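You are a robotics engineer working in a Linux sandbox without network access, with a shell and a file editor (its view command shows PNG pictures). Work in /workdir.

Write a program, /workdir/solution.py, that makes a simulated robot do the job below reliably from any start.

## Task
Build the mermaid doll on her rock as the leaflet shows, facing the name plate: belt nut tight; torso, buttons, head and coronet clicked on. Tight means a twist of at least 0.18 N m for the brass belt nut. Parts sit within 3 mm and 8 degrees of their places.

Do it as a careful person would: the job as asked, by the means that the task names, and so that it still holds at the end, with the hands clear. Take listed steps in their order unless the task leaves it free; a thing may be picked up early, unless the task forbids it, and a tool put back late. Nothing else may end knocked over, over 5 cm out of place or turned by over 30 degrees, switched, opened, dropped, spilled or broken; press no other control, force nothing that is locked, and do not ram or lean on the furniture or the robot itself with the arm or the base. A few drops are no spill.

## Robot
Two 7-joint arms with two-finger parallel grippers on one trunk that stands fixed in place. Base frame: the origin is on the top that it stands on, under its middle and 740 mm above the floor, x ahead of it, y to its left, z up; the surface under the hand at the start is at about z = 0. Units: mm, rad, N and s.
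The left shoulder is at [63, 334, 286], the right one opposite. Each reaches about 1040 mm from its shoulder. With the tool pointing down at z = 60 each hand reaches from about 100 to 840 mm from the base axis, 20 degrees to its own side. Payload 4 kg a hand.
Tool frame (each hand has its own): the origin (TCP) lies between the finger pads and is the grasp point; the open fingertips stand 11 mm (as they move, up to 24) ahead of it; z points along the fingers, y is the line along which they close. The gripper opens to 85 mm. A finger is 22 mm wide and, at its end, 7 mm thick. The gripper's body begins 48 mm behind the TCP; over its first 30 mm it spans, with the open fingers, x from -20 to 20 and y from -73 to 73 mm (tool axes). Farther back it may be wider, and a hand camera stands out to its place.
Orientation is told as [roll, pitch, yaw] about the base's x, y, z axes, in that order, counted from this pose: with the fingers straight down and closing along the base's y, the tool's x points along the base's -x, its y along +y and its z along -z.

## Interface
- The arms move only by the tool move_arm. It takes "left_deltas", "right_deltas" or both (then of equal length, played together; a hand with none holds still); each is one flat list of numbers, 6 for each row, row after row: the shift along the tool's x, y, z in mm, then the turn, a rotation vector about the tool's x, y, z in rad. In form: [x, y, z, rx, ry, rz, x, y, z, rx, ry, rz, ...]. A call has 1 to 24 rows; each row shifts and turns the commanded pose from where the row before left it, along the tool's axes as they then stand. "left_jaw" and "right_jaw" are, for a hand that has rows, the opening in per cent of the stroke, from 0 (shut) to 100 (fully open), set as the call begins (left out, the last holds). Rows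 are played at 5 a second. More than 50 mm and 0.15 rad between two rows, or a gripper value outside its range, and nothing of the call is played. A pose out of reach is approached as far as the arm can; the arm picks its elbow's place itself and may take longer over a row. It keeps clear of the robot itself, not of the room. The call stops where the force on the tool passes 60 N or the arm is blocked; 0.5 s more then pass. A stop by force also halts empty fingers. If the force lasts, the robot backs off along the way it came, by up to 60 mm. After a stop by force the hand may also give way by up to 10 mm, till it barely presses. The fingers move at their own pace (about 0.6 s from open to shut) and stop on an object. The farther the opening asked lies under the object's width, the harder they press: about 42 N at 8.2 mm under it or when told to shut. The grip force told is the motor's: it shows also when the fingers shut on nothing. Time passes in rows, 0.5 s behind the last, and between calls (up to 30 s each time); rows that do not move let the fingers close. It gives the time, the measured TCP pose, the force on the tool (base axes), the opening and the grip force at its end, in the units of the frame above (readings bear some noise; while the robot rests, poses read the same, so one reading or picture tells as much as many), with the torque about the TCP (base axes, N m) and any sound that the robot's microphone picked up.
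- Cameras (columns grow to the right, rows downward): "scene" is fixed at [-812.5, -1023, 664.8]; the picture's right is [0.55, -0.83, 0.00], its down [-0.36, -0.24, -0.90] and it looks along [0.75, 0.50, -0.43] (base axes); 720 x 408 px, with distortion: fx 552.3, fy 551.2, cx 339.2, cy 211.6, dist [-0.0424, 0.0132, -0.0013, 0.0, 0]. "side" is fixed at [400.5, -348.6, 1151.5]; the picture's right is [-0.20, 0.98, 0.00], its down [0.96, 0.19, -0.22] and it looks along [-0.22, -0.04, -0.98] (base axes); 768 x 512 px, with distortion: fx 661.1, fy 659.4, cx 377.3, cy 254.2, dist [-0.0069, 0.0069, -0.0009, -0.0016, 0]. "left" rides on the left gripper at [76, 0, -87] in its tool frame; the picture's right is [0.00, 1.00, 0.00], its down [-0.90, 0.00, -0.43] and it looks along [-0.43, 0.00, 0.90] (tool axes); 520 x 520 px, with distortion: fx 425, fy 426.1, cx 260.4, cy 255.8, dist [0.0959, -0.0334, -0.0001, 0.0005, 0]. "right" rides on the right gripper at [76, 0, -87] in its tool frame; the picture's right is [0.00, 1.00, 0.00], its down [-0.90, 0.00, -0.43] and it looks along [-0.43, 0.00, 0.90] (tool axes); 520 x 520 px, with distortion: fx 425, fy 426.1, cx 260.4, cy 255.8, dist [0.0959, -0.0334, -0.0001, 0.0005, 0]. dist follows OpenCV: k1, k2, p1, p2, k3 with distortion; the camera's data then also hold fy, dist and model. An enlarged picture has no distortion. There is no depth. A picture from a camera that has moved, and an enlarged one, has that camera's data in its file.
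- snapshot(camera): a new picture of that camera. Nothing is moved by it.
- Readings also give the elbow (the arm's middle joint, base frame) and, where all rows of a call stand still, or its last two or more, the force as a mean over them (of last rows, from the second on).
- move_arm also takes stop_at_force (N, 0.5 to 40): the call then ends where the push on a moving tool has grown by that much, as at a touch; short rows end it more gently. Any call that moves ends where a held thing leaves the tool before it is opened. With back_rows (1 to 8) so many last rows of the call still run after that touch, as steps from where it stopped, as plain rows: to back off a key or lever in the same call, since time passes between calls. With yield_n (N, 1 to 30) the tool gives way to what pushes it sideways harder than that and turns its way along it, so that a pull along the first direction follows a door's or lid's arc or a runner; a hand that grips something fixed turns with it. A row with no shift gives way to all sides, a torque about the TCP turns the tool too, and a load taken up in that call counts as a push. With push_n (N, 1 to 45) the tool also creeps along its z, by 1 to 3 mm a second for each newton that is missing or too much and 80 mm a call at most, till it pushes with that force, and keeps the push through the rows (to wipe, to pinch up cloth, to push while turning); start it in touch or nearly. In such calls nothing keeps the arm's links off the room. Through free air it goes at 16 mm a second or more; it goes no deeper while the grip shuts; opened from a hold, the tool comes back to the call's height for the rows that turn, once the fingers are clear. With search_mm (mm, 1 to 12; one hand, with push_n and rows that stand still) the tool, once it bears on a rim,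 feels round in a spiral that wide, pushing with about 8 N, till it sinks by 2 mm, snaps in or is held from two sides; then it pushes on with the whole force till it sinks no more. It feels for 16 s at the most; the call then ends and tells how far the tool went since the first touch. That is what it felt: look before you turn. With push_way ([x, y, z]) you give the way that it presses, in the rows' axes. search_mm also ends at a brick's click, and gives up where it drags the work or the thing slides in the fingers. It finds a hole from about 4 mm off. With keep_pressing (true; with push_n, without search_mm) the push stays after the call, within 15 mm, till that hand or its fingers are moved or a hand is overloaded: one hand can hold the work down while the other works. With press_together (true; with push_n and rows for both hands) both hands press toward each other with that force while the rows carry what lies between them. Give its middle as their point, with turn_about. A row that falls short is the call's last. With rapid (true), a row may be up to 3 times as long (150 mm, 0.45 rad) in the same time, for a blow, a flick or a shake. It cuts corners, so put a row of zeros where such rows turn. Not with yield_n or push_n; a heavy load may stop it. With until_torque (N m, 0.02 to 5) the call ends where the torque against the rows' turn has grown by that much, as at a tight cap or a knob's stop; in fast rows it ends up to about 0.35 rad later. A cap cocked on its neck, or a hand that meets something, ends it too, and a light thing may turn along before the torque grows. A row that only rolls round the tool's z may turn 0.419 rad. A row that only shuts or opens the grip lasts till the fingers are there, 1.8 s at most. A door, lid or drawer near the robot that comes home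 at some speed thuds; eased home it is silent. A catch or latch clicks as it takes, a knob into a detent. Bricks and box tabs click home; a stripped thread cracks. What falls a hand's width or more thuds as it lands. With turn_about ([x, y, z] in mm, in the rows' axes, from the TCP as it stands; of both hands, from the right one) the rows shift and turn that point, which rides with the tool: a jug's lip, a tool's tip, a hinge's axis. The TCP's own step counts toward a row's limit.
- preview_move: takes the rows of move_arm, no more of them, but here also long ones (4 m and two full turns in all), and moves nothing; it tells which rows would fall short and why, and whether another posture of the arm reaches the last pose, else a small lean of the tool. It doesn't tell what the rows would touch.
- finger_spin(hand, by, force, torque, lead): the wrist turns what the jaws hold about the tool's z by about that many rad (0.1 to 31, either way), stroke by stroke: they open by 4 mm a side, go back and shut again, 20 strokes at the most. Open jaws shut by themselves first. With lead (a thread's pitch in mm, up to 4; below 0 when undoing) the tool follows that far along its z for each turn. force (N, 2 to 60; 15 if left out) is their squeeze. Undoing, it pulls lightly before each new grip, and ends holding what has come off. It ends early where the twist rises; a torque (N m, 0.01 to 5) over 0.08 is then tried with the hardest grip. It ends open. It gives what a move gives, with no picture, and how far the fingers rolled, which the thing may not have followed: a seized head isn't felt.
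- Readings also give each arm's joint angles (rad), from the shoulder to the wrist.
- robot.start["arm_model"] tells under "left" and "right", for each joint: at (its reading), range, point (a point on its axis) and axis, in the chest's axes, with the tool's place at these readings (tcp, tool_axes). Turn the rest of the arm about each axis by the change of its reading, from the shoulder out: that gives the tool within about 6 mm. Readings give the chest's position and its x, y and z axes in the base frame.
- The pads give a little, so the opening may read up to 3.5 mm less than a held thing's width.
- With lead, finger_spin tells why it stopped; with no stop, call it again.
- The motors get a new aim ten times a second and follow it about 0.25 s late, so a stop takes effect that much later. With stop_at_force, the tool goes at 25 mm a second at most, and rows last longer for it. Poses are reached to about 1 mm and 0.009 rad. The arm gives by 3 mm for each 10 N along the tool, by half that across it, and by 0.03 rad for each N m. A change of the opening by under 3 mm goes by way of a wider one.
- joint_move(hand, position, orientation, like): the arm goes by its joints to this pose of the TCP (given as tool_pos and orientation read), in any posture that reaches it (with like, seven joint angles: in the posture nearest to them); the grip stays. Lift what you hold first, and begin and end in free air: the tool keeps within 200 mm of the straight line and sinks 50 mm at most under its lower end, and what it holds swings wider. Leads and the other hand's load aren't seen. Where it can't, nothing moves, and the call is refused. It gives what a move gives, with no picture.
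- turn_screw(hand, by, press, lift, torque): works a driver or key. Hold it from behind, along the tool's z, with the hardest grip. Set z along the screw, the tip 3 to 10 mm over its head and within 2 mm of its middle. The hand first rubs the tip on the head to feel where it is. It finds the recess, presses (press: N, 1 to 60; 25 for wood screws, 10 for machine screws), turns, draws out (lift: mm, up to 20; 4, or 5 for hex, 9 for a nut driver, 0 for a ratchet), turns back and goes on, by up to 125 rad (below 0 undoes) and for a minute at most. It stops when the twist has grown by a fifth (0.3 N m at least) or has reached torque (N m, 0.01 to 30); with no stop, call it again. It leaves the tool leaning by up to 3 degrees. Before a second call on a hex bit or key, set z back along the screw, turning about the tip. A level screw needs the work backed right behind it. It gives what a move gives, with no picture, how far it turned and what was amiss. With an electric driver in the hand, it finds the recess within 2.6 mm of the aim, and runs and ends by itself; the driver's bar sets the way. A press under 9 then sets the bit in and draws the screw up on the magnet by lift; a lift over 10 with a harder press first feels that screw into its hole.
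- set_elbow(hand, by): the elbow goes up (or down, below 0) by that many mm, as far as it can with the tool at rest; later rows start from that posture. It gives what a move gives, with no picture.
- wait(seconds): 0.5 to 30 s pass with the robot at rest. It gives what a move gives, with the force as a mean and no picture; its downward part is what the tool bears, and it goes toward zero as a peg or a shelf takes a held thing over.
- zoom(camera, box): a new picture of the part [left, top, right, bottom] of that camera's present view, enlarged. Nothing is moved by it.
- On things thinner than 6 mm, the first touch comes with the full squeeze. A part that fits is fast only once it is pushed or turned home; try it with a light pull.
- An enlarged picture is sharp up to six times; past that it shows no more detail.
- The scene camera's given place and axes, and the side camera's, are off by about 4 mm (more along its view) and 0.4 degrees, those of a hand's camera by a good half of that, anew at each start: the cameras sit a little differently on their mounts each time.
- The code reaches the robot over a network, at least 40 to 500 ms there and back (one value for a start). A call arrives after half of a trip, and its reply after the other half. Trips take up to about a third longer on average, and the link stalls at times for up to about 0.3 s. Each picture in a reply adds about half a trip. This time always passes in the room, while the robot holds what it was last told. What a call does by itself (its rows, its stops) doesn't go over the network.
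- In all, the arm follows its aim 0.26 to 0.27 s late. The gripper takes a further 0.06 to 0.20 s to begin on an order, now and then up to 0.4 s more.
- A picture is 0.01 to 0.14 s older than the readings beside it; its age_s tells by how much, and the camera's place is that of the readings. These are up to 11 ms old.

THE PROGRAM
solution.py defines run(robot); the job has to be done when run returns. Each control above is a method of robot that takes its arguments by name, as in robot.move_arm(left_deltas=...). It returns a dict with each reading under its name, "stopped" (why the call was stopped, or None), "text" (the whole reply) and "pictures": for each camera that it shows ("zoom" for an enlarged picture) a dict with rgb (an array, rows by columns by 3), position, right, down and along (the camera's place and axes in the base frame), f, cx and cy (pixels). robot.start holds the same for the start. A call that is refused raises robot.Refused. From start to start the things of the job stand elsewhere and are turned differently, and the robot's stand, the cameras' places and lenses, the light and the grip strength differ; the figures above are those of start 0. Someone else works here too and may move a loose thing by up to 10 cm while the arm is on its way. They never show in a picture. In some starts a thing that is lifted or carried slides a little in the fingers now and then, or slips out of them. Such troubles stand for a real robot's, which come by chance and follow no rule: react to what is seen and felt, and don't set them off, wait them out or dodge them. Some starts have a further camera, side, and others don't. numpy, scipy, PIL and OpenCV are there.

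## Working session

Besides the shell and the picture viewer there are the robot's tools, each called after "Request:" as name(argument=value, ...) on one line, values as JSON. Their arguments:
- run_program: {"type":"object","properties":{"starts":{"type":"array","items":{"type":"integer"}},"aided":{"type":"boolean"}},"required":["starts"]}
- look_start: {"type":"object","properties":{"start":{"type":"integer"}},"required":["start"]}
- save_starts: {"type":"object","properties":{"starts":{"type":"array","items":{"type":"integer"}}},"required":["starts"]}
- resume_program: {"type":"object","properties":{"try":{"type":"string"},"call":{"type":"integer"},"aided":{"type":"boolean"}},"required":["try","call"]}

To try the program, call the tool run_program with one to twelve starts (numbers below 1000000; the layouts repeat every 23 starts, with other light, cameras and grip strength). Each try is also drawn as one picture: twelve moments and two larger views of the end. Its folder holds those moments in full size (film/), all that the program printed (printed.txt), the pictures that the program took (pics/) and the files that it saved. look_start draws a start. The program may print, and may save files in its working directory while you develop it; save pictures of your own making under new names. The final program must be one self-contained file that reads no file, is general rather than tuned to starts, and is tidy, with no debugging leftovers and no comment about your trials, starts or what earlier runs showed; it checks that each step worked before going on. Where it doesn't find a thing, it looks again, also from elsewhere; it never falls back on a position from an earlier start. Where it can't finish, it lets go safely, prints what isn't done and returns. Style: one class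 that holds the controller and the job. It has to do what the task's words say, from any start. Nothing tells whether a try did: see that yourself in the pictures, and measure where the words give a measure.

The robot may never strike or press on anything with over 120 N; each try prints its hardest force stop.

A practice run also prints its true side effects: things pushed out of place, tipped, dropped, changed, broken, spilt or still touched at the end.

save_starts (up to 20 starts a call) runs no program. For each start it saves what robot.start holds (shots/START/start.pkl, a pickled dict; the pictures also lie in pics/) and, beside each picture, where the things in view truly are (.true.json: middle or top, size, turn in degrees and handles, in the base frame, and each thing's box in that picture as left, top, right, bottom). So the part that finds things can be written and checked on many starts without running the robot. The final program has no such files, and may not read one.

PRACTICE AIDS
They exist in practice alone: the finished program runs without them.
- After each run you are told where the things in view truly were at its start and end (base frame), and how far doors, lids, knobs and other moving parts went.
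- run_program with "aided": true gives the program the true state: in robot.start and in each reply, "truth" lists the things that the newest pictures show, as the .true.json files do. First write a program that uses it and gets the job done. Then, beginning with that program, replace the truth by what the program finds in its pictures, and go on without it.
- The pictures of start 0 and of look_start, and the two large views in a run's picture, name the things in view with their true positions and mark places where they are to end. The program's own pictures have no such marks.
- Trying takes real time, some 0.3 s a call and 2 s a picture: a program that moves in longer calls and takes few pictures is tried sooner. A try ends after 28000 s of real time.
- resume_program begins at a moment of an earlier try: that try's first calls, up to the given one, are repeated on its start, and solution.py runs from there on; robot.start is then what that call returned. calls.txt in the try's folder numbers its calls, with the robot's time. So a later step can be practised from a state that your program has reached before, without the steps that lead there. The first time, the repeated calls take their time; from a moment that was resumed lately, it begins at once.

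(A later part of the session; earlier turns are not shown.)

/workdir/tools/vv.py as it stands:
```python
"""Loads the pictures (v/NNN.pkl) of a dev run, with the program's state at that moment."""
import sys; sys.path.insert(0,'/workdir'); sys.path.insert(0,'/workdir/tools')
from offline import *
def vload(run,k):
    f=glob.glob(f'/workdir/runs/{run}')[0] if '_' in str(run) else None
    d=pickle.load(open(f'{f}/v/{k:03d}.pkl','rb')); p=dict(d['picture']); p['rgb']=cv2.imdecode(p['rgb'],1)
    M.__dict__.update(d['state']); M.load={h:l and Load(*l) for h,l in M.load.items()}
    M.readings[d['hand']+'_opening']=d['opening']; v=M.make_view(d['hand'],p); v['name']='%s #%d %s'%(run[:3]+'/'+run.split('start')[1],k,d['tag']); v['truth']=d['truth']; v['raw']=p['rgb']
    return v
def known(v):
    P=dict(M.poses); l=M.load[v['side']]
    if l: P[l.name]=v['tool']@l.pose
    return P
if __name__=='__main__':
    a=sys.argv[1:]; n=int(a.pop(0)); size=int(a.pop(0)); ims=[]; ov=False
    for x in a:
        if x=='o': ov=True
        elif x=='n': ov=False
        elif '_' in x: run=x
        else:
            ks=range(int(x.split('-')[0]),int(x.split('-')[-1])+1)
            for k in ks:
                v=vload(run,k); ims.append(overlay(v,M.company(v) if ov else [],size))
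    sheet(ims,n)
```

Request:
run_program(starts=[1,2,7,17,9,4], aided=true)

```text
start 1: the program ran to its end; ended at 2291 s after 956 calls; force stops 0; side effects: md head on the floor; picture: runs/025_start1/film.png
truly, at the start (base frame, mm): display rock middle [279.0, 101.0, 88.0], turned -99.0 degrees; pink tail fin middle [172.0, 257.0, 6.0], turned -126.0 degrees; purple tail section middle [183.0, 428.0, 12.0], turned -80.0 degrees; blue tail section middle [452.0, 266.0, 12.0], turned -99.0 degrees; teal tail section middle [394.0, 346.0, 12.0], turned -99.0 degrees; green tail section middle [371.0, 264.0, 12.0], turned -99.0 degrees; yellow hip frill middle [492.0, 329.0, 5.0], turned -97.0 degrees; right doll arm middle [325.0, -118.0, 53.0], turned -111.0 degrees; left doll arm middle [299.0, -186.0, 53.0], turned -111.0 degrees; pearl necklace middle [160.0, -110.0, 12.0], turned -111.0 degrees; red yarn wig middle [222.0, -191.0, 47.0], turned -111.0 degrees; red coral middle [320.0, 357.0, 31.0], turned -99.0 degrees; felt seaweed middle [308.0, 428.0, 35.0], turned -134.0 degrees; orange starfish middle [234.0, 336.0, 7.0], turned -134.0 degrees; white sea urchin middle [537.0, 392.0, 10.0], turned -113.0 degrees; brass belt nut middle [416.0, 424.0, 6.0], turned -99.0 degrees
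truly, at the end (base frame, mm): display rock middle [279.0, 101.0, 88.0], turned -99.0 degrees; pink tail fin middle [251.0, 105.0, 34.0], turned -99.0 degrees; purple tail section middle [279.0, 101.0, 52.0], turned -74.0 degrees; blue tail section middle [279.0, 101.0, 76.0], turned -87.0 degrees; teal tail section middle [279.0, 100.0, 100.0], turned -94.0 degrees; green tail section middle [278.0, 101.0, 124.0], turned -94.0 degrees; yellow hip frill middle [279.0, 101.0, 141.0], turned -92.0 degrees; right doll arm middle [266.0, 138.0, 181.0], turned -99.0 degrees; left doll arm middle [256.0, 69.0, 181.0], turned -98.0 degrees; pearl necklace middle [279.0, 101.0, 219.0], turned -130.0 degrees; red yarn wig middle [386.0, 82.0, 30.0], turned -94.0 degrees; red coral middle [312.0, 167.0, 59.0], turned -98.0 degrees; felt seaweed middle [290.0, 25.0, 63.0], turned -99.0 degrees; orange starfish middle [262.0, 173.0, 35.0], turned -27.0 degrees; white sea urchin middle [239.0, 37.0, 38.0], turned -152.0 degrees; brass belt nut middle [279.0, 101.0, 152.0], turned -107.0 degrees
FAILED right arm
FAILED left arm
FAILED head
FAILED wig
FAILED coronet

start 2: the program ran to its end; ended at 2268 s after 975 calls; force stops 0; side effects: none; picture: runs/025_start2/film.png
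truly, at the start (base frame, mm): display rock middle [208.0, -464.0, 88.0], turned -99.0 degrees; pink tail fin middle [203.0, -315.0, 6.0], turned -109.0 degrees; purple tail section middle [247.0, -166.0, 12.0], turned -101.0 degrees; blue tail section middle [381.0, -300.0, 12.0], turned -99.0 degrees; teal tail section middle [323.0, -219.0, 12.0], turned -99.0 degrees; green tail section middle [300.0, -302.0, 12.0], turned -99.0 degrees; yellow hip frill middle [393.0, -206.0, 5.0], turned -103.0 degrees; right doll arm middle [272.0, -705.0, 53.0], turned -107.0 degrees; left doll arm middle [251.0, -774.0, 53.0], turned -107.0 degrees; pearl necklace middle [107.0, -708.0, 12.0], turned -107.0 degrees; red yarn wig middle [175.0, -784.0, 47.0], turned -107.0 degrees; red coral middle [59.0, -209.0, 31.0], turned -134.0 degrees; felt seaweed middle [152.0, -97.0, 35.0], turned -80.0 degrees; orange starfish middle [161.0, -192.0, 7.0], turned -134.0 degrees; white sea urchin middle [430.0, -122.0, 10.0], turned -131.0 degrees; brass belt nut middle [347.0, -143.0, 6.0], turned -98.0 degrees
truly, at the end (base frame, mm): display rock middle [209.0, -465.0, 88.0], turned -99.0 degrees; pink tail fin middle [182.0, -461.0, 34.0], turned -98.0 degrees; purple tail section middle [209.0, -465.0, 52.0], turned -117.0 degrees; blue tail section middle [209.0, -465.0, 76.0], turned -77.0 degrees; teal tail section middle [209.0, -465.0, 100.0], turned -150.0 degrees; green tail section middle [210.0, -465.0, 124.0], turned -123.0 degrees; yellow hip frill middle [210.0, -465.0, 141.0], turned -111.0 degrees; right doll arm middle [196.0, -427.0, 181.0], turned -99.0 degrees; left doll arm middle [186.0, -497.0, 181.0], turned -98.0 degrees; pearl necklace middle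 [210.0, -465.0, 219.0], turned -128.0 degrees; red yarn wig middle [303.0, -524.0, 26.0], turned -40.0 degrees; red coral middle [242.0, -398.0, 59.0], turned -98.0 degrees; felt seaweed middle [219.0, -540.0, 63.0], turned -96.0 degrees; orange starfish middle [190.0, -393.0, 35.0], turned -99.0 degrees; white sea urchin middle [169.0, -529.0, 38.0], turned -103.0 degrees; brass belt nut middle [209.0, -465.0, 152.0], turned -98.0 degrees
FAILED right arm
FAILED left arm
FAILED head
FAILED wig
FAILED coronet

start 7: the program ran to its end; ended at 2066 s after 995 calls; force stops 0; side effects: none; picture: runs/025_start7/film.png
truly, at the start (base frame, mm): display rock middle [279.0, 101.0, 88.0], turned -99.0 degrees; pink tail fin middle [209.0, 248.0, 6.0], turned -96.0 degrees; purple tail section middle [328.0, 386.0, 12.0], turned -98.0 degrees; blue tail section middle [452.0, 266.0, 12.0], turned -99.0 degrees; teal tail section middle [394.0, 346.0, 12.0], turned -99.0 degrees; green tail section middle [371.0, 264.0, 12.0], turned -99.0 degrees; yellow hip frill middle [525.0, 340.0, 5.0], turned -126.0 degrees; right doll arm middle [258.0, -130.0, 53.0], turned -125.0 degrees; left doll arm middle [217.0, -189.0, 53.0], turned -125.0 degrees; pearl necklace middle [100.0, -81.0, 12.0], turned -125.0 degrees; red yarn wig middle [141.0, -175.0, 47.0], turned -125.0 degrees; red coral middle [170.0, 349.0, 31.0], turned -117.0 degrees; felt seaweed middle [224.0, 479.0, 35.0], turned -119.0 degrees; orange starfish middle [272.0, 348.0, 7.0], turned -110.0 degrees; white sea urchin middle [567.0, 408.0, 10.0], turned -77.0 degrees; brass belt nut middle [416.0, 424.0, 6.0], turned -99.0 degrees
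truly, at the end (base frame, mm): display rock middle [280.0, 101.0, 88.0], turned -99.0 degrees; pink tail fin middle [252.0, 104.0, 34.0], turned -96.0 degrees; purple tail section middle [280.0, 101.0, 52.0], turned -96.0 degrees; blue tail section middle [280.0, 101.0, 76.0], turned -89.0 degrees; teal tail section middle [280.0, 101.0, 100.0], turned -102.0 degrees; green tail section middle [279.0, 101.0, 124.0], turned -93.0 degrees; yellow hip frill middle [280.0, 101.0, 141.0], turned -134.0 degrees; right doll arm middle [267.0, 138.0, 181.0], turned -99.0 degrees; left doll arm middle [257.0, 68.0, 181.0], turned -97.0 degrees; pearl necklace middle [280.0, 101.0, 219.0], turned -125.0 degrees; red yarn wig middle [378.0, 59.0, 33.0], turned -86.0 degrees; red coral middle [312.0, 167.0, 59.0], turned -98.0 degrees; felt seaweed middle [290.0, 26.0, 63.0], turned -99.0 degrees; orange starfish middle [259.0, 174.0, 35.0], turned -135.0 degrees; white sea urchin middle [239.0, 36.0, 38.0], turned -57.0 degrees; brass belt nut middle [280.0, 101.0, 152.0], turned -125.0 degrees
FAILED starfish
FAILED right arm
FAILED left arm
FAILED head
FAILED wig
FAILED coronet

start 17: the program ran to its end; ended at 2139 s after 977 calls; force stops 0; side effects: md arm right on the floor; picture: runs/025_start17/film.png
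truly, at the start (base frame, mm): display rock middle [279.0, 101.0, 88.0], turned -99.0 degrees; pink tail fin middle [262.0, 243.0, 6.0], turned -117.0 degrees; purple tail section middle [331.0, 429.0, 12.0], turned -101.0 degrees; blue tail section middle [452.0, 266.0, 12.0], turned -99.0 degrees; teal tail section middle [394.0, 346.0, 12.0], turned -99.0 degrees; green tail section middle [371.0, 264.0, 12.0], turned -99.0 degrees; yellow hip frill middle [480.0, 379.0, 5.0], turned -87.0 degrees; right doll arm middle [287.0, -83.0, 53.0], turned -97.0 degrees; left doll arm middle [278.0, -155.0, 53.0], turned -97.0 degrees; pearl necklace middle [125.0, -115.0, 12.0], turned -97.0 degrees; red yarn wig middle [205.0, -178.0, 47.0], turned -97.0 degrees; red coral middle [320.0, 357.0, 31.0], turned -99.0 degrees; felt seaweed middle [242.0, 415.0, 35.0], turned -78.0 degrees; orange starfish middle [177.0, 328.0, 7.0], turned -67.0 degrees; white sea urchin middle [582.0, 395.0, 10.0], turned -124.0 degrees; brass belt nut middle [416.0, 424.0, 6.0], turned -99.0 degrees
truly, at the end (base frame, mm): display rock middle [280.0, 101.0, 88.0], turned -99.0 degrees; pink tail fin middle [252.0, 106.0, 34.0], turned -101.0 degrees; purple tail section middle [280.0, 101.0, 52.0], turned -87.0 degrees; blue tail section middle [280.0, 101.0, 76.0], turned -93.0 degrees; teal tail section middle [280.0, 101.0, 100.0], turned -94.0 degrees; green tail section middle [280.0, 101.0, 124.0], turned -93.0 degrees; yellow hip frill middle [280.0, 101.0, 141.0], turned -81.0 degrees; right doll arm middle [-140.0, 423.0, -728.0], turned 81.0 degrees; left doll arm middle [256.0, 69.0, 181.0], turned -98.0 degrees; pearl necklace middle [279.0, 102.0, 219.0], turned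 -129.0 degrees; red yarn wig middle [385.0, 139.0, 28.0], turned -154.0 degrees; red coral middle [312.0, 167.0, 59.0], turned -98.0 degrees; felt seaweed middle [290.0, 26.0, 63.0], turned -98.0 degrees; orange starfish middle [262.0, 174.0, 35.0], turned -27.0 degrees; white sea urchin middle [239.0, 36.0, 38.0], turned -133.0 degrees; brass belt nut middle [280.0, 101.0, 152.0], turned -97.0 degrees
FAILED right arm
FAILED left arm
FAILED necklace
FAILED head
FAILED wig
FAILED coronet

start 9: the program ran to its end; ended at 2260 s after 1009 calls; force stops 0; side effects: none; picture: runs/025_start9/film.png
truly, at the start (base frame, mm): display rock middle [279.0, 101.0, 88.0], turned -99.0 degrees; pink tail fin middle [214.0, 275.0, 6.0], turned -82.0 degrees; purple tail section middle [171.0, 456.0, 12.0], turned -106.0 degrees; blue tail section middle [452.0, 266.0, 12.0], turned -99.0 degrees; teal tail section middle [394.0, 346.0, 12.0], turned -99.0 degrees; green tail section middle [371.0, 264.0, 12.0], turned -99.0 degrees; yellow hip frill middle [496.0, 336.0, 5.0], turned -101.0 degrees; right doll arm middle [364.0, -137.0, 53.0], turned -102.0 degrees; left doll arm middle [348.0, -208.0, 53.0], turned -102.0 degrees; pearl necklace middle [199.0, -153.0, 12.0], turned -102.0 degrees; red yarn wig middle [273.0, -224.0, 47.0], turned -102.0 degrees; red coral middle [320.0, 357.0, 31.0], turned -99.0 degrees; felt seaweed middle [327.0, 421.0, 35.0], turned -120.0 degrees; orange starfish middle [151.0, 361.0, 7.0], turned -113.0 degrees; white sea urchin middle [569.0, 393.0, 10.0], turned -104.0 degrees; brass belt nut middle [416.0, 424.0, 6.0], turned -99.0 degrees
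truly, at the end (base frame, mm): display rock middle [279.0, 102.0, 88.0], turned -99.0 degrees; pink tail fin middle [251.0, 104.0, 34.0], turned -95.0 degrees; purple tail section middle [279.0, 102.0, 52.0], turned -131.0 degrees; blue tail section middle [280.0, 102.0, 76.0], turned -88.0 degrees; teal tail section middle [279.0, 102.0, 100.0], turned -92.0 degrees; green tail section middle [280.0, 101.0, 124.0], turned -94.0 degrees; yellow hip frill middle [279.0, 102.0, 141.0], turned -94.0 degrees; right doll arm middle [267.0, 140.0, 181.0], turned -100.0 degrees; left doll arm middle [256.0, 70.0, 181.0], turned -98.0 degrees; pearl necklace middle [279.0, 101.0, 219.0], turned -130.0 degrees; red yarn wig middle [368.0, 36.0, 27.0], turned -52.0 degrees; red coral middle [311.0, 168.0, 59.0], turned -97.0 degrees; felt seaweed middle [289.0, 27.0, 63.0], turned -100.0 degrees; orange starfish middle [135.0, 349.0, 7.0], turned -113.0 degrees; white sea urchin middle [238.0, 37.0, 38.0], turned -143.0 degrees; brass belt nut middle [279.0, 102.0, 152.0], turned -106.0 degrees
FAILED starfish
FAILED fin
FAILED right arm
FAILED head
FAILED wig
FAILED coronet

start 4: the program ran to its end; ended at 2458 s after 1185 calls; force stops 0; side effects: none; picture: runs/025_start4/film.png
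truly, at the start (base frame, mm): display rock middle [279.0, 101.0, 88.0], turned -99.0 degrees; pink tail fin middle [123.0, 225.0, 6.0], turned -112.0 degrees; purple tail section middle [191.0, 446.0, 12.0], turned -95.0 degrees; blue tail section middle [452.0, 266.0, 12.0], turned -99.0 degrees; teal tail section middle [408.0, 353.0, 12.0], turned -96.0 degrees; green tail section middle [371.0, 264.0, 12.0], turned -99.0 degrees; yellow hip frill middle [508.0, 344.0, 5.0], turned -102.0 degrees; right doll arm middle [314.0, -114.0, 53.0], turned -114.0 degrees; left doll arm middle [285.0, -181.0, 53.0], turned -114.0 degrees; pearl necklace middle [150.0, -98.0, 12.0], turned -114.0 degrees; red yarn wig middle [208.0, -181.0, 47.0], turned -114.0 degrees; red coral middle [159.0, 367.0, 31.0], turned -81.0 degrees; felt seaweed middle [312.0, 367.0, 35.0], turned -129.0 degrees; orange starfish middle [236.0, 386.0, 7.0], turned -103.0 degrees; white sea urchin middle [529.0, 428.0, 10.0], turned -115.0 degrees; brass belt nut middle [433.0, 438.0, 6.0], turned -105.0 degrees
truly, at the end (base frame, mm): display rock middle [281.0, 104.0, 88.0], turned -97.0 degrees; pink tail fin middle [253.0, 104.0, 34.0], turned -90.0 degrees; purple tail section middle [281.0, 104.0, 52.0], turned -72.0 degrees; blue tail section middle [281.0, 104.0, 76.0], turned -87.0 degrees; teal tail section middle [281.0, 104.0, 100.0], turned -87.0 degrees; green tail section middle [280.0, 104.0, 124.0], turned -91.0 degrees; yellow hip frill middle [281.0, 104.0, 141.0], turned -93.0 degrees; right doll arm middle [80.0, 638.0, 12.0], turned -88.0 degrees; left doll arm middle [259.0, 71.0, 181.0], turned -95.0 degrees; pearl necklace middle [280.0, 104.0, 219.0], turned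 -127.0 degrees; red yarn wig middle [389.0, 93.0, 30.0], turned -79.0 degrees; red coral middle [311.0, 171.0, 59.0], turned -97.0 degrees; felt seaweed middle [295.0, 29.0, 63.0], turned -95.0 degrees; orange starfish middle [259.0, 175.0, 35.0], turned -97.0 degrees; white sea urchin middle [244.0, 38.0, 38.0], turned -76.0 degrees; brass belt nut middle [281.0, 104.0, 152.0], turned -102.0 degrees
FAILED fin
FAILED right arm
FAILED left arm
FAILED head
FAILED wig
FAILED coronet
```

```bash
cd /workdir && ./lg 025_start1 '== torso' 260
```

```text
[375 1038s] == torso real 1903 cpu 81
[375 1038s] grasp torso left cost 4 tilt -0 w 29
[377 1042s] examine #145 l torso 0.77 [267.7 -68.8 8. ] -111 d [-0.1 -0.2 0 0 0 0 ]
[379 1047s] examine #146 l torso 0.72 [267.9 -69.1 8. ] -111 d [ 0.2 0.3 0 0 0 0 ]
[381 1052s] jaws 0: w 28.9 grip 38 dz -0.5 [0.2 0.7 0.1]
[382 1052s] load #147 0.71/0.71 [ 0.5 -0.1 -0.2 0 0 0.1] w 28.9 to seat 
[386 1059s] doll #148 0.69 [ 0.1 -0.1 0 0 0 0 ]
[387 1059s] peg #149 [68.9 38.9] [-0.2 0.2 0 0 0 0 ]
[388 1059s] load #150 0.66/0.67 [ 0.2 -0.1 0 0.1 0.1 0 ] w 28.9 to seat [ 0.9 1.3 77.2]
[390 1065s] load #151 0.69/0.69 [ 0 0 0 0 0 0] w 28.9 to seat [-0.2 0.4 31.4]
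[392 1069s] load #152 0.71/0.71 [ 0 0 0 0 0 0] w 28.9 to seat [-0.9 -0.5 22. ]
[393 1075s] ['lower'] row 19: FORCE {'heard': 'snap'} F [-0.8 -0.6 -0.5] w 28.9 z 216.5
[393 1075s] lower left 1.5 of 19 F [-0.8 -0.6 -0.5]
[393 1075s] press True dz 0.0
[394 1076s] jaws 37: w 37.1 grip 0 dz 1.2 [ 0.2 -0.4 -0.3]
[397 1080s] doll #153 0.70 [-0.1 0.3 0 0 0 0 ]
[398 1080s] INSPECT #154 torso 0.74 height 1.2 lean 0.0 turn 0.2 xy [-0.2 -0.5]
[398 1080s] == right arm real 1972 cpu 86
[398 1080s] grasp right arm left cost 12 tilt -0 w 16
[400 1085s] examine #155 l right arm 0.74 [ 339.9 -131.1 76.1] -111 d [-0.5 0.4 0.1 -0.4 -1.4 0.5]
[402 1090s] examine #156 l right arm 0.71 [ 339.9 -131.2 76.4] -111 d [ 0.1 0 0.3 0 0.2 -0.2]
[404 1094s] jaws 0: w 16.1 grip 39 dz -0.9 [-1.2 1.5 0.3]
[405 1094s] load #157 0.68/0.69 [0.4 0.5 0.1 0.9 1.5 1.3] w 16.1 to seat 
[409 1103s] doll #158 0.72 [ 0.3 -0.4 0 0 0 -0.1]
[410 1103s] peg #159 [74.4 72. ] [ 0.1 0.1 0 0 0 0 ]
[411 1103s] load #160 0.59/0.60 [0 0 0 0.1 0.3 0 ] w 16.1 to seat [ 1.5 0.4 118.6]
[413 1112s] load #161 0.69/0.72 [ 0 0 0 0.1 0.1 -0.1] w 16.1 to seat [ 0.1 0 29.7]
[415 1115s] load #162 0.67/0.70 [ 0.1 0 0 0.1 0.1 -0.2] w 16.1 to seat [ 0.3 0 20.8]
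[416 1121s] ['lower'] row 18: FORCE F [0.2 1.4 0.4] w 16.1 z 228.2
[416 1121s] lower left 3.4 of 17 F [0.2 1.4 0.4]
[417 1122s] jaws 24: w 24.5 grip 0 dz -0.3 [ 0.6 -0.8 0.8]
[420 1126s] doll #163 0.70 [ 0.2 0 0 0 0 0.1]
[421 1126s] INSPECT #164 right arm 0.68 height 3.5 lean 1.0 turn 0.3 xy [0.2 0.3]
[421 1126s] PUSH_DOWN right arm
[421 1126s] poke left tilt -0
[425 1149s] ['push_down'] row 14: FORCE F [-0.2 0.4 2.1] w 12.4 z 237.1
[429 1153s] doll #165 0.66 [-0.6 -0.9 0 0 0 0 ]
[430 1153s] INSPECT #166 right arm 0.58 height 3.6 lean 2.2 turn -0.2 xy [ 0.1 0 ]
[430 1153s] PUSH_DOWN right arm
[430 1153s] poke left tilt -0
[434 1176s] ['push_down'] row 14: FORCE F [-0.1 0.6 0.9] w 12.9 z 237.2
[438 1181s] doll #167 0.70 [ 0.4 1. 0 0 0 0 ]
[439 1181s] INSPECT #168 right arm 0.69 height 3.0 lean 1.5 turn 0.1 xy [-0.2 0.3]
[439 1181s] PUSH_DOWN right arm
[439 1181s] poke left tilt -0
[443 1204s] ['push_down'] row 12: FORCE F [ 0.2 -0.3 1.6] w 13.3 z 237.0
[445 1206s] Setback: ENOUGH
[446 1208s] jaws 22: w 22.1 grip 0 dz -0.2 [-0.1 0.3 -0.1]
[446 1208s] == left arm real 2174 cpu 103
[446 1208s] grasp left arm left cost 12 tilt -0 w 16
[449 1213s] examine #169 l left arm 0.76 [ 317.9 -187.5 76.1] -111 d [ 1.1 0.5 0.1 -0.3 1.5 0.2]
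[451 1217s] examine #170 l left arm 0.76 [ 317.6 -187.5 76.5] -111 d [ 0.1 -0.3 0.4 -0.1 -0.2 0.1]
[453 1222s] jaws 0: w 16.2 grip 38 dz 0.7 [ 0.3 0 -0.4]
[454 1222s] load #171 0.73/0.75 [-0.5 0.6 0 -1.7 0.9 0.2] w 16.2 to seat 
[458 1229s] doll #172 0.65 [-0.3 -0.6 0 0 0 -0.1]
[459 1229s] peg #173 [75.1 71.2] [-0.6 -0.1 0 0 0 0.2]
[460 1229s] load #174 0.64/0.66 [-0.1 0 0 -0.2 0 -0.3] w 16.2 to seat [ -0.2 0.1 117.6]
[462 1238s] load #175 0.71/0.74 [ 0.1 0 0 -0.1 0 0.1] w 16.2 to seat [-0.9 -0.7 29.9]
[464 1241s] load #176 0.71/0.75 [ 0 0 0 -0.1 0 0 ] w 16.2 to seat [ 1. 1. 20.2]
[465 1246s] ['lower'] row 17: FORCE F [ 3. 1.5 -1.1] w 16.2 z 231.2
[465 1246s] lower left 4.8 of 17 F [ 3. 1.5 -1.1]
[467 1248s] load #177 0.70/0.74 [ 0.1 0 0 -0.1 0 0.1] w 16.2 to seat [-0.3 -0.2 6.1]
[468 1251s] ['lower'] row 7: FORCE F [-0.4 0.8 0.1] w 16.2 z 229.7
[468 1251s] lower left 3.3 of 17 F [-0.4 0.8 0.1]
[469 1253s] jaws 24: w 24.2 grip 0 dz 0.0 [ 0.4 -0.4 0 ]
[472 1257s] doll #178 0.64 [ 0.1 0.1 0 0 0 -0.1]
[473 1257s] INSPECT #179 left arm 0.63 height 3.1 lean 0.4 turn 1.1 xy [ 0 -0.3]
[473 1257s] PUSH_DOWN left arm
[473 1257s] poke left tilt -0
[477 1279s] ['push_down'] row 13: FORCE F [-0.5 0.5 1.1] w 13.2 z 237.3
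[481 1284s] doll #180 0.59 [ 0.2 1. 0 0 0 0.1]
[482 1284s] INSPECT #181 left arm 0.65 height 3.7 lean 1.3 turn 0.5 xy [0 0.1]
[482 1284s] PUSH_DOWN left arm
[482 1284s] poke left tilt -0
[484 1296s] ['push_down'] row 14: FORCE F [0.1 1.1 1.5] w 12.7 z 237.5
[488 1300s] doll #182 0.59 [0 0 0 0 0 0]
[489 1300s] INSPECT #183 left arm 0.64 height 4.0 lean 0.4 turn 0.8 xy [-0.1 0 ]
[489 1300s] PUSH_DOWN left arm
[489 1300s] poke left tilt -0
[491 1311s] ['push_down'] row 14: FORCE F [-0.3 0.8 2.7] w 13.5 z 237.1
[493 1314s] Setback: ENOUGH
[494 1315s] jaws 22: w 22.6 grip 0 dz -1.1 [-0.2 0.1 -0.1]
[494 1315s] == right button real 2363 cpu 121
[494 1315s] grasp right button left cost 15 tilt -0 w 16
[498 1333s] examine #184 l right button 0.72 [192.8 -23.5 8. ] -111 d [ 0.7 -1.8 0 0 0 0 ]
[500 1337s] examine #185 l right button 0.67 [193. -23.8 8. ] -111 d [ 0.1 0.2 0 0 0 0 ]
[502 1342s] jaws 0: w 16.0 grip 39 dz 1.7 [ 0.3 -0.4 0.5]
[503 1342s] load #186 0.52/0.56 [-1.1 0.3 0 -0.1 -0.2 0 ] w 16.0 to seat 
[507 1350s] doll #187 0.62 [-0.2 -1.4 0 0 0 0 ]
[508 1350s] peg #188 [66.9 68.8] [-0.2 -0.1 0 0 0 -0.1]
[509 1350s] load #189 0.48/0.49 [-0.2 0.1 0 0 -0.1 0 ] w 16.0 to seat [-0.3 0.6 33.2]
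[511 1356s] load #190 0.47/0.45 [0 0.1 0 0 0 0 ] w 16.0 to seat [ 0.3 -0.1 21.5]
[513 1359s] load #191 0.44/0.44 [-0.1 0 0 0 0 0 ] w 16.0 to seat [-1.1 0.1 10.7]
[514 1364s] ['lower'] row 12: FORCE {'heard': 'snap'} F [ 0.8 -0.4 0.1] w 16.0 z 239.6
[514 1364s] lower left 2.1 of 7 F [ 0.8 -0.4 0.1]
[514 1364s] press True dz 0.0
[515 1365s] jaws 24: w 23.4 grip 0 dz 0.0 [ 0.7 -0.2 -0.3]
[518 1369s] doll #192 0.61 [-0.1 -0.1 0 0 0 0 ]
[519 1369s] INSPECT #193 right button 0.73 height 1.7 lean 0.0 turn 0.0 xy [0 0.6]
[519 1369s] == left button real 2462 cpu 130
[519 1369s] grasp left button left cost 18 tilt -0 w 16
[522 1379s] examine #194 l left button 0.73 [178.4 -61. 8. ] -111 d [ 1.6 -1.5 0 0 0 0 ]
[524 1384s] examine #195 l left button 0.70 [178.5 -60.8 8. ] -111 d [-0.2 0 0 0 0 0 ]
[526 1388s] jaws 0: w 15.7 grip 39 dz -0.2 [-0.2 1. -0.1]
[527 1388s] load #196 0.37/0.46 [-0.4 0.2 -1.3 -0.1 -1.3 0 ] w 15.7 to seat 
[531 1396s] doll #197 0.64 [ 0.1 0.6 0 0 0 0 ]
[532 1396s] peg #198 [60.7 67.9] [-0.1 0.1 0 0 0 0 ]
[533 1396s] load #199 0.49/0.49 [-0.1 0.1 0 0 0 0 ] w 15.7 to seat [-2.9 1.2 37.4]
[535 1402s] load #200 0.50/0.51 [ 0 0.1 0 0 0 0 ] w 15.7 to seat [ 0.7 -0.6 18.7]
[537 1405s] load #201 0.53/0.53 [ 0 0.1 0 0 0 0 ] w 15.7 to seat [ 1.3 0.5 10 ]
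[538 1410s] ['lower'] row 12: FORCE {'heard': 'snap'} F [-0.5 0.3 0.4] w 15.7 z 237.4
[538 1410s] lower left 3.1 of 7 F [-0.5 0.3 0.4]
[538 1410s] press True dz 0.0
[539 1412s] jaws 24: w 24.0 grip 0 dz -0.2 [-0.3 -0.3 -0.5]
[542 1415s] doll #202 0.60 [-0.1 0.1 0 0 0 -0.1]
[543 1415s] INSPECT #203 left button 0.66 height 1.6 lean 0.0 turn 0.0 xy [0 0.5]
[547 1431s] side #204
[550 1441s] side #205
[553 1451s] side #206
[553 1451s] == necklace real 2578 cpu 139
[553 1451s] grasp necklace left cost 10 tilt -0 w 27
[556 1465s] examine #207 l necklace 0.80 [ 159. -110.6 8. ] -112 d [ 1.9 -1.5 0 0 0 -0.5]
[558 1470s] examine #208 l necklace 0.80 [ 159.2 -110.8 8. ] -111 d [ 0.1 0.3 0 0 0 0.9]
[560 1475s] jaws 0: w 27.5 grip 39 dz 1.0 [ 0.3 -0.7 1. ]
[561 1475s] load #209 0.75/0.77 [-2.2 0.7 -0.1 -0.1 -1. 0.2] w 27.5 to seat 
[565 1483s] doll #210 0.62 [ 0.2 -0.5 0 0 0 0 ]
[566 1483s] peg #211 [67.8 78. ] [ 0.1 0 0 0 0 0 ]
[567 1483s] load #212 0.60/0.60 [ 0.5 0.1 0 0 0.1 -0.2] w 27.5 to seat [ 0.8 0.7 52.1]
[569 1490s] load #213 0.62/0.62 [ 0.2 0.1 0 0 -0.1 -0.3] w 27.5 to seat [ 0.1 -0.5 36.9]
[571 1493s] load #214 0.65/0.65 [ 0.1 0.1 0 0 -0.1 -0.3] w 27.5 to seat [-0.2 -0.2 27.5]
[572 1500s] lower left 0.5 of 24 F [-0.1 -0.3 1.8]
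[573 1501s] jaws 36: w 35.5 grip 0 dz 1.4 [0.1 0.7 0.3]
[576 1506s] doll #215 0.58 [ 0.4 0.1 0 0 0 0 ]
[577 1506s] INSPECT #216 necklace 0.73 height 2.1 lean 0.0 turn -1.5 xy [-0.9 0.4]
[577 1506s] == head real 2676 cpu 147
[577 1506s] grasp head left cost 13 tilt -12 w 41
[579 1513s] examine #217 l head 0.76 [ 242.5 -131.9 8. ] -121 d [ 1.3 -0.6 0 0 0 -9.2]
[581 1517s] examine #218 l head 0.71 [ 242.1 -131.8 8. ] -121 d [ 0.1 -0.3 0 0 0 -0.1]
[583 1522s] jaws 0: w 40.4 grip 39 dz 0.3 [ 0.2 0.1 -1.1]
[584 1522s] load #219 0.72/0.75 [-0.2 0.3 -0.2 0.3 0.7 -0.1] w 40.4 to seat 
[588 1530s] doll #220 0.59 [ 0.1 0 0 0 0 0 ]
[589 1530s] peg #221 [69.1 76.2] [ 0.1 0 0 0 0 0.2]
[590 1530s] load #222 0.64/0.66 [0 0.1 -0.1 0 0 -0.1] w 40.4 to seat [-1.1 -1. 87.1]
[592 1539s] load #223 0.61/0.62 [ 0 0 0 0 0 0] w 40.4 to seat [ 1.3 0.5 25.6]
[594 1542s] load #224 0.62/0.63 [ 0 0 0 0 0 0] w 40.4 to seat [ 0.4 -0.8 19.2]
[595 1547s] ['lower'] row 16: FORCE F [ 2.1 -0.5 -0.7] w 40.4 z 267.3
[595 1547s] lower left 6.0 of 16 F [ 2.1 -0.5 -0.7]
[597 1549s] load #225 0.61/0.62 [0 0 0 0 0 0] w 40.4 to seat [ 0.3 -0.1 8.6]
[598 1552s] ['lower'] row 8: FORCE F [0.1 0.1 0.3] w 40.4 z 267.6
[598 1552s] lower left 6.3 of 16 F [0.1 0.1 0.3]
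[600 1554s] load #226 0.61/0.62 [ 0.1 0 0 0 0.1 0 ] w 40.4 to seat [ 0.3 -0.2 8.7]
[601 1557s] ['lower'] row 8: FORCE F [-1.1 0.6 -0.3] w 40.4 z 268.0
[601 1557s] lower left 6.8 of 16 F [-1.1 0.6 -0.3]
[603 1559s] load #227 0.64/0.65 [ 0 0 0 0 0 0] w 40.4 to seat [ 0.2 -0.5 8.8]
[604 1562s] ['lower'] row 7: FORCE F [-1.3 0.9 -2.3] w 40.4 z 267.7
[604 1562s] lower left 6.5 of 16 F [-1.3 0.9 -2.3]
[606 1564s] load #228 0.62/0.63 [-0.1 0 0 0 -0.2 0 ] w 40.4 to seat [ 0.4 -0.5 9.6]
[607 1568s] ['lower'] row 9: FORCE F [ 0.6 -1.9 -1.6] w 40.4 z 267.2
[607 1568s] lower left 6.0 of 16 F [ 0.6 -1.9 -1.6]
[609 1570s] load #229 0.61/0.62 [ 0 0 0 0 0 0] w 40.4 to seat [ 0.3 -0.1 8.6]
[610 1574s] ['lower'] row 9: FORCE F [ 0.8 0.3 -0.9] w 40.4 z 267.4
[610 1574s] lower left 6.3 of 16 F [ 0.8 0.3 -0.9]
[612 1575s] load #230 0.61/0.61 [ 0 0 0 0 0 0] w 40.4 to seat [ 0 -0.2 8.4]
[613 1578s] ['lower'] row 6: FORCE F [-1.4 2.2 -2.6] w 40.4 z 268.2
[613 1578s] lower left 7.1 of 16 F [-1.4 2.2 -2.6]
[615 1580s] load #231 0.63/0.63 [0 0 0 0 -0.1 0 ] w 40.4 to seat [ 0.2 -0.7 9.1]
[616 1583s] ['lower'] row 6: FORCE F [-1.2 1.3 -0.6] w 40.4 z 269.2
[616 1583s] lower left 8.1 of 16 F [-1.2 1.3 -0.6]
[618 1585s] load #232 0.62/0.62 [0 0 0 0 -0.2 0 ] w 40.4 to seat [ 0.3 -0.8 9.6]
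[619 1589s] ['lower'] row 11: FORCE F [-0.2 0.2 -0.6] w 40.4 z 267.6
[619 1589s] lower left 6.5 of 16 F [-0.2 0.2 -0.6]
[621 1591s] load #233 0.63/0.61 [0 0 0 0 -0.1 0 ] w 40.4 to seat [ 0.3 -0.4 7.9]
[622 1594s] ['lower'] row 7: FORCE F [-0.5 -1.5 -1.4] w 40.4 z 267.7
[622 1594s] lower left 6.7 of 16 F [-0.5 -1.5 -1.4]
[624 1596s] load #234 0.63/0.63 [ 0 0 0 0 0 0] w 40.4 to seat [-0.1 -0.5 8.8]
[625 1599s] ['lower'] row 8: FORCE F [-0.6 -0.2 -1.2] w 40.4 z 268.0
[625 1599s] lower left 7.0 of 16 F [-0.6 -0.2 -1.2]
[627 1601s] load #235 0.63/0.62 [ 0 0 0 0 0 0] w 40.4 to seat [ 0.5 -0.2 9. ]
[628 1604s] ['lower'] row 8: FORCE F [-1.3 0.4 0.4] w 40.4 z 268.0
[628 1604s] lower left 7.0 of 16 F [-1.3 0.4 0.4]
[630 1606s] load #236 0.63/0.63 [0 0 0 0 0 0] w 40.4 to seat [ 0.6 -0.7 9.2]
[631 1610s] ['lower'] row 9: FORCE F [ 0.4 0.8 -0.2] w 40.4 z 267.9
[631 1610s] lower left 6.9 of 16 F [ 0.4 0.8 -0.2]
[633 1611s] load #237 0.62/0.62 [0 0 0 0 -0.1 0 ] w 40.4 to seat [ 0.5 -0.5 9.2]
[634 1615s] ['lower'] row 7: FORCE F [-0.8 0.3 0.7] w 40.4 z 267.9
[634 1615s] lower left 6.9 of 16 F [-0.8 0.3 0.7]
[636 1616s] load #238 0.62/0.62 [ 0 0 0 0 0 0] w 40.4 to seat [ 0.3 -0.6 9.5]
[637 1620s] ['lower'] row 8: FORCE F [-0.1 -0.3 -0.7] w 40.4 z 267.5
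[637 1620s] lower left 6.6 of 16 F [-0.1 -0.3 -0.7]
[639 1622s] load #239 0.62/0.62 [ 0 0 0 0 0.1 0 ] w 40.4 to seat [ 0.2 -0.4 9.7]
[640 1625s] ['lower'] row 7: FORCE F [ 1. -2.3 0.1] w 40.4 z 267.6
[640 1625s] lower left 6.7 of 16 F [ 1. -2.3 0.1]
[642 1627s] load #240 0.62/0.61 [ 0.1 0 0 0 0.1 0 ] w 40.4 to seat [ 0.2 0 8.9]
[643 1630s] ['lower'] row 8: FORCE F [ 0.5 1.1 -1.1] w 40.4 z 268.1
[643 1630s] lower left 7.2 of 16 F [ 0.5 1.1 -1.1]
[645 1632s] load #241 0.63/0.62 [0 0 0 0 0 0] w 40.4 to seat [ 0.6 -0.9 9.1]
[646 1636s] ['lower'] row 8: FORCE F [0.7 0.2 0.4] w 40.4 z 267.9
[646 1636s] lower left 7.0 of 16 F [0.7 0.2 0.4]
[648 1637s] load #242 0.63/0.62 [0 0 0 0 -0.1 0 ] w 40.4 to seat [ 0.3 -0.7 7.8]
[649 1640s] ['lower'] row 7: FORCE F [-0.6 0.6 0.4] w 40.4 z 267.8
[649 1640s] lower left 6.9 of 16 F [-0.6 0.6 0.4]
[651 1642s] load #243 0.62/0.60 [ 0 0 0 0 0 0] w 40.4 to seat [ 0.3 -0.6 9.2]
[652 1646s] ['lower'] row 7: FORCE F [-2.2 -1.1 -0.7] w 40.4 z 268.1
[652 1646s] lower left 7.2 of 16 F [-2.2 -1.1 -0.7]
[654 1647s] load #244 0.62/0.63 [-0.1 0 0 0 -0.1 0 ] w 40.4 to seat [ 1. -0.5 9. ]
[655 1650s] ['lower'] row 6: FORCE F [-0.9 -0.6 -1.3] w 40.4 z 268.2
[655 1650s] lower left 7.3 of 16 F [-0.9 -0.6 -1.3]
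[657 1652s] load #245 0.62/0.63 [0 0 0 0 -0.1 0 ] w 40.4 to seat [ 0.7 -0.5 8.7]
[658 1656s] ['lower'] row 9: FORCE F [-0.1 0.4 0.1] w 40.4 z 267.9
[658 1656s] lower left 7.0 of 16 F [-0.1 0.4 0.1]
[660 1657s] load #246 0.63/0.62 [0 0 0 0 -0.1 0 ] w 40.4 to seat [ 0.3 -0.7 8.3]
[661 1661s] ['lower'] row 9: FORCE F [ 2.9 1.3 -0.8] w 40.4 z 268.0
[661 1661s] lower left 7.2 of 16 F [ 2.9 1.3 -0.8]
[663 1663s] load #247 0.63/0.63 [ 0 0 0 0 0 0] w 40.4 to seat [-0.2 -0.6 10.1]
[664 1666s] ['lower'] row 8: FORCE F [ 2.6 3.4 -0.5] w 40.4 z 268.1
[664 1666s] lower left 7.3 of 16 F [ 2.6 3.4 -0.5]
[665 1668s] Setback: the head does not go down on its peg
[665 1668s] == head real 3367 cpu 162
[667 1670s] doll #248 0.55 [-0.2 0.3 0 0 0 0 ]
[668 1670s] peg #249 [68.6 75.7] [ 0.2 -0.2 0 0 0 -0.1]
[669 1670s] load #250 0.66/0.67 [ 0 0 0 0 0 0] w 40.4 to seat [ 0.4 -1.6 86.8]
[671 1678s] load #251 0.65/0.66 [0 0 0 0 0 0] w 40.4 to seat [-2. 0 28.6]
[673 1682s] load #252 0.62/0.60 [ 0 0 0 0 0 0] w 40.4 to seat [ 0.3 0.5 18.6]
[674 1686s] ['lower'] row 14: FORCE F [-0.2 -0.1 -0.1] w 40.4 z 267.7
[674 1686s] lower left 6.9 of 16 F [-0.2 -0.1 -0.1]
[676 1688s] load #253 0.61/0.62 [ 0 0 0 0 0.1 0 ] w 40.4 to seat [ 0.3 -0.6 8.7]
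[677 1692s] ['lower'] row 9: FORCE F [ 0.4 0 -0.2] w 40.4 z 267.3
[677 1692s] lower left 6.5 of 16 F [ 0.4 0 -0.2]
[679 1693s] load #254 0.62/0.62 [ 0 0 0 0 0.1 0 ] w 40.4 to seat [ 0.1 -0.6 8.7]
[680 1697s] ['lower'] row 7: FORCE F [-0.3 0 -1. ] w 40.4 z 267.5
[680 1697s] lower left 6.7 of 16 F [-0.3 0 -1. ]
[682 1698s] load #255 0.63/0.62 [0 0 0 0 0 0] w 40.4 to seat [ 0 -0.7 8.9]
[683 1702s] ['lower'] row 9: FORCE F [-1.1 0.4 -0.8] w 40.4 z 267.8
[683 1702s] lower left 7.0 of 16 F [-1.1 0.4 -0.8]
[685 1704s] load #256 0.63/0.63 [ 0 0 0 0 0 0] w 40.4 to seat [ 0.3 -0.6 8.6]
[686 1707s] ['lower'] row 7: FORCE F [-0.4 0 -0.9] w 40.4 z 268.1
[686 1707s] lower left 7.3 of 16 F [-0.4 0 -0.9]
[688 1709s] load #257 0.62/0.62 [0 0 0 0 -0.1 0 ] w 40.4 to seat [ 0.3 -0.8 9.5]
[689 1712s] ['lower'] row 8: FORCE F [-1.4 0 0.4] w 40.4 z 267.8
[689 1712s] lower left 7.0 of 16 F [-1.4 0 0.4]
[691 1714s] load #258 0.62/0.62 [ 0 0 0 0 0 0] w 40.4 to seat [ 0.3 -0.8 9. ]
[692 1718s] ['lower'] row 8: FORCE F [-0.6 0.1 -0.7] w 40.4 z 267.9
[692 1718s] lower left 7.1 of 16 F [-0.6 0.1 -0.7]
[694 1719s] load #259 0.62/0.62 [0 0 0 0 -0.1 0 ] w 40.4 to seat [ 0.2 -0.6 9.1]
[695 1723s] ['lower'] row 7: FORCE F [0 1. 0.1] w 40.4 z 268.0
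[695 1723s] lower left 7.2 of 16 F [0 1. 0.1]
[697 1724s] load #260 0.62/0.62 [0 0 0 0 0 0] w 40.4 to seat [ 0.1 -0.8 8.5]
[698 1728s] ['lower'] row 9: FORCE F [ 0.6 0.3 -0.4] w 40.4 z 267.1
[698 1728s] lower left 6.3 of 16 F [ 0.6 0.3 -0.4]
[700 1730s] load #261 0.62/0.61 [ 0 0 0 0 0.1 0 ] w 40.4 to seat [-0.1 -0.6 8.7]
[701 1733s] ['lower'] row 8: FORCE F [ 0.3 0.2 -0.1] w 40.4 z 267.4
[701 1733s] lower left 6.7 of 16 F [ 0.3 0.2 -0.1]
[703 1735s] load #262 0.64/0.63 [ 0 0 0 0 0 0] w 40.4 to seat [ 0 -0.5 8. ]
[704 1738s] ['lower'] row 7: FORCE F [-1.1 -0.1 0.4] w 40.4 z 268.0
[704 1738s] lower left 7.3 of 16 F [-1.1 -0.1 0.4]
[706 1740s] load #263 0.62/0.61 [ 0 0 0 0 0 0] w 40.4 to seat [ 0.3 -0.5 9.4]
[707 1743s] ['lower'] row 7: FORCE F [-0.9 0.5 -1.1] w 40.4 z 268.4
[707 1743s] lower left 7.7 of 16 F [-0.9 0.5 -1.1]
[709 1745s] load #264 0.63/0.64 [ 0 0 0 0 0 0] w 40.4 to seat [ 0.3 -0.4 9.6]
[710 1749s] ['lower'] row 8: FORCE F [-0.9 -0.6 0.4] w 40.4 z 267.8
```

View /workdir/runs/025_start1/film.png

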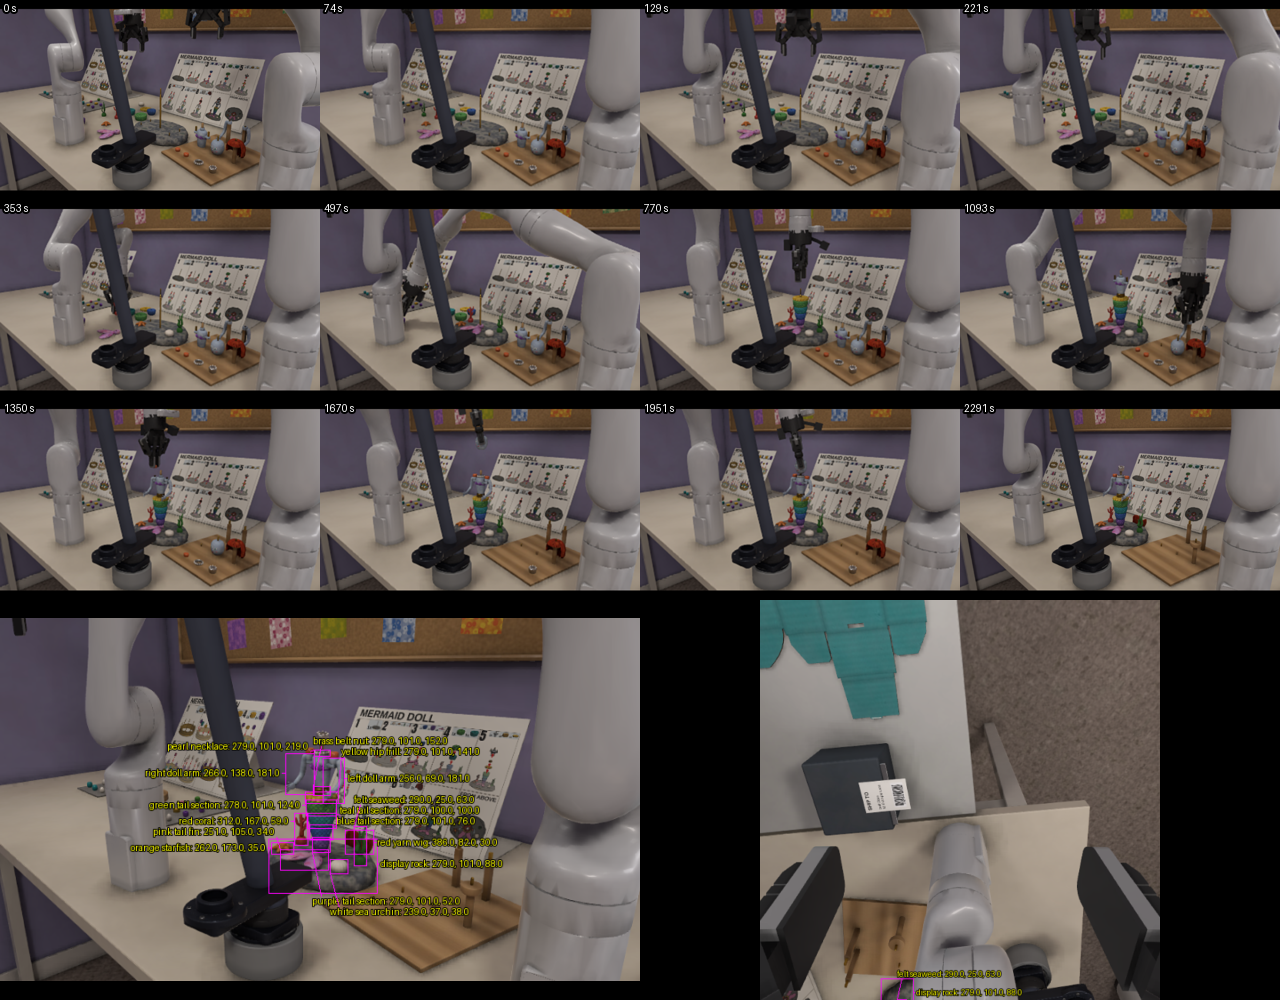

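```bash
cd /workdir
python3 tools/vv.py 3 420 025_start1 n 204-206 217 218 219 221 224 225
```

```text
(no output)
```

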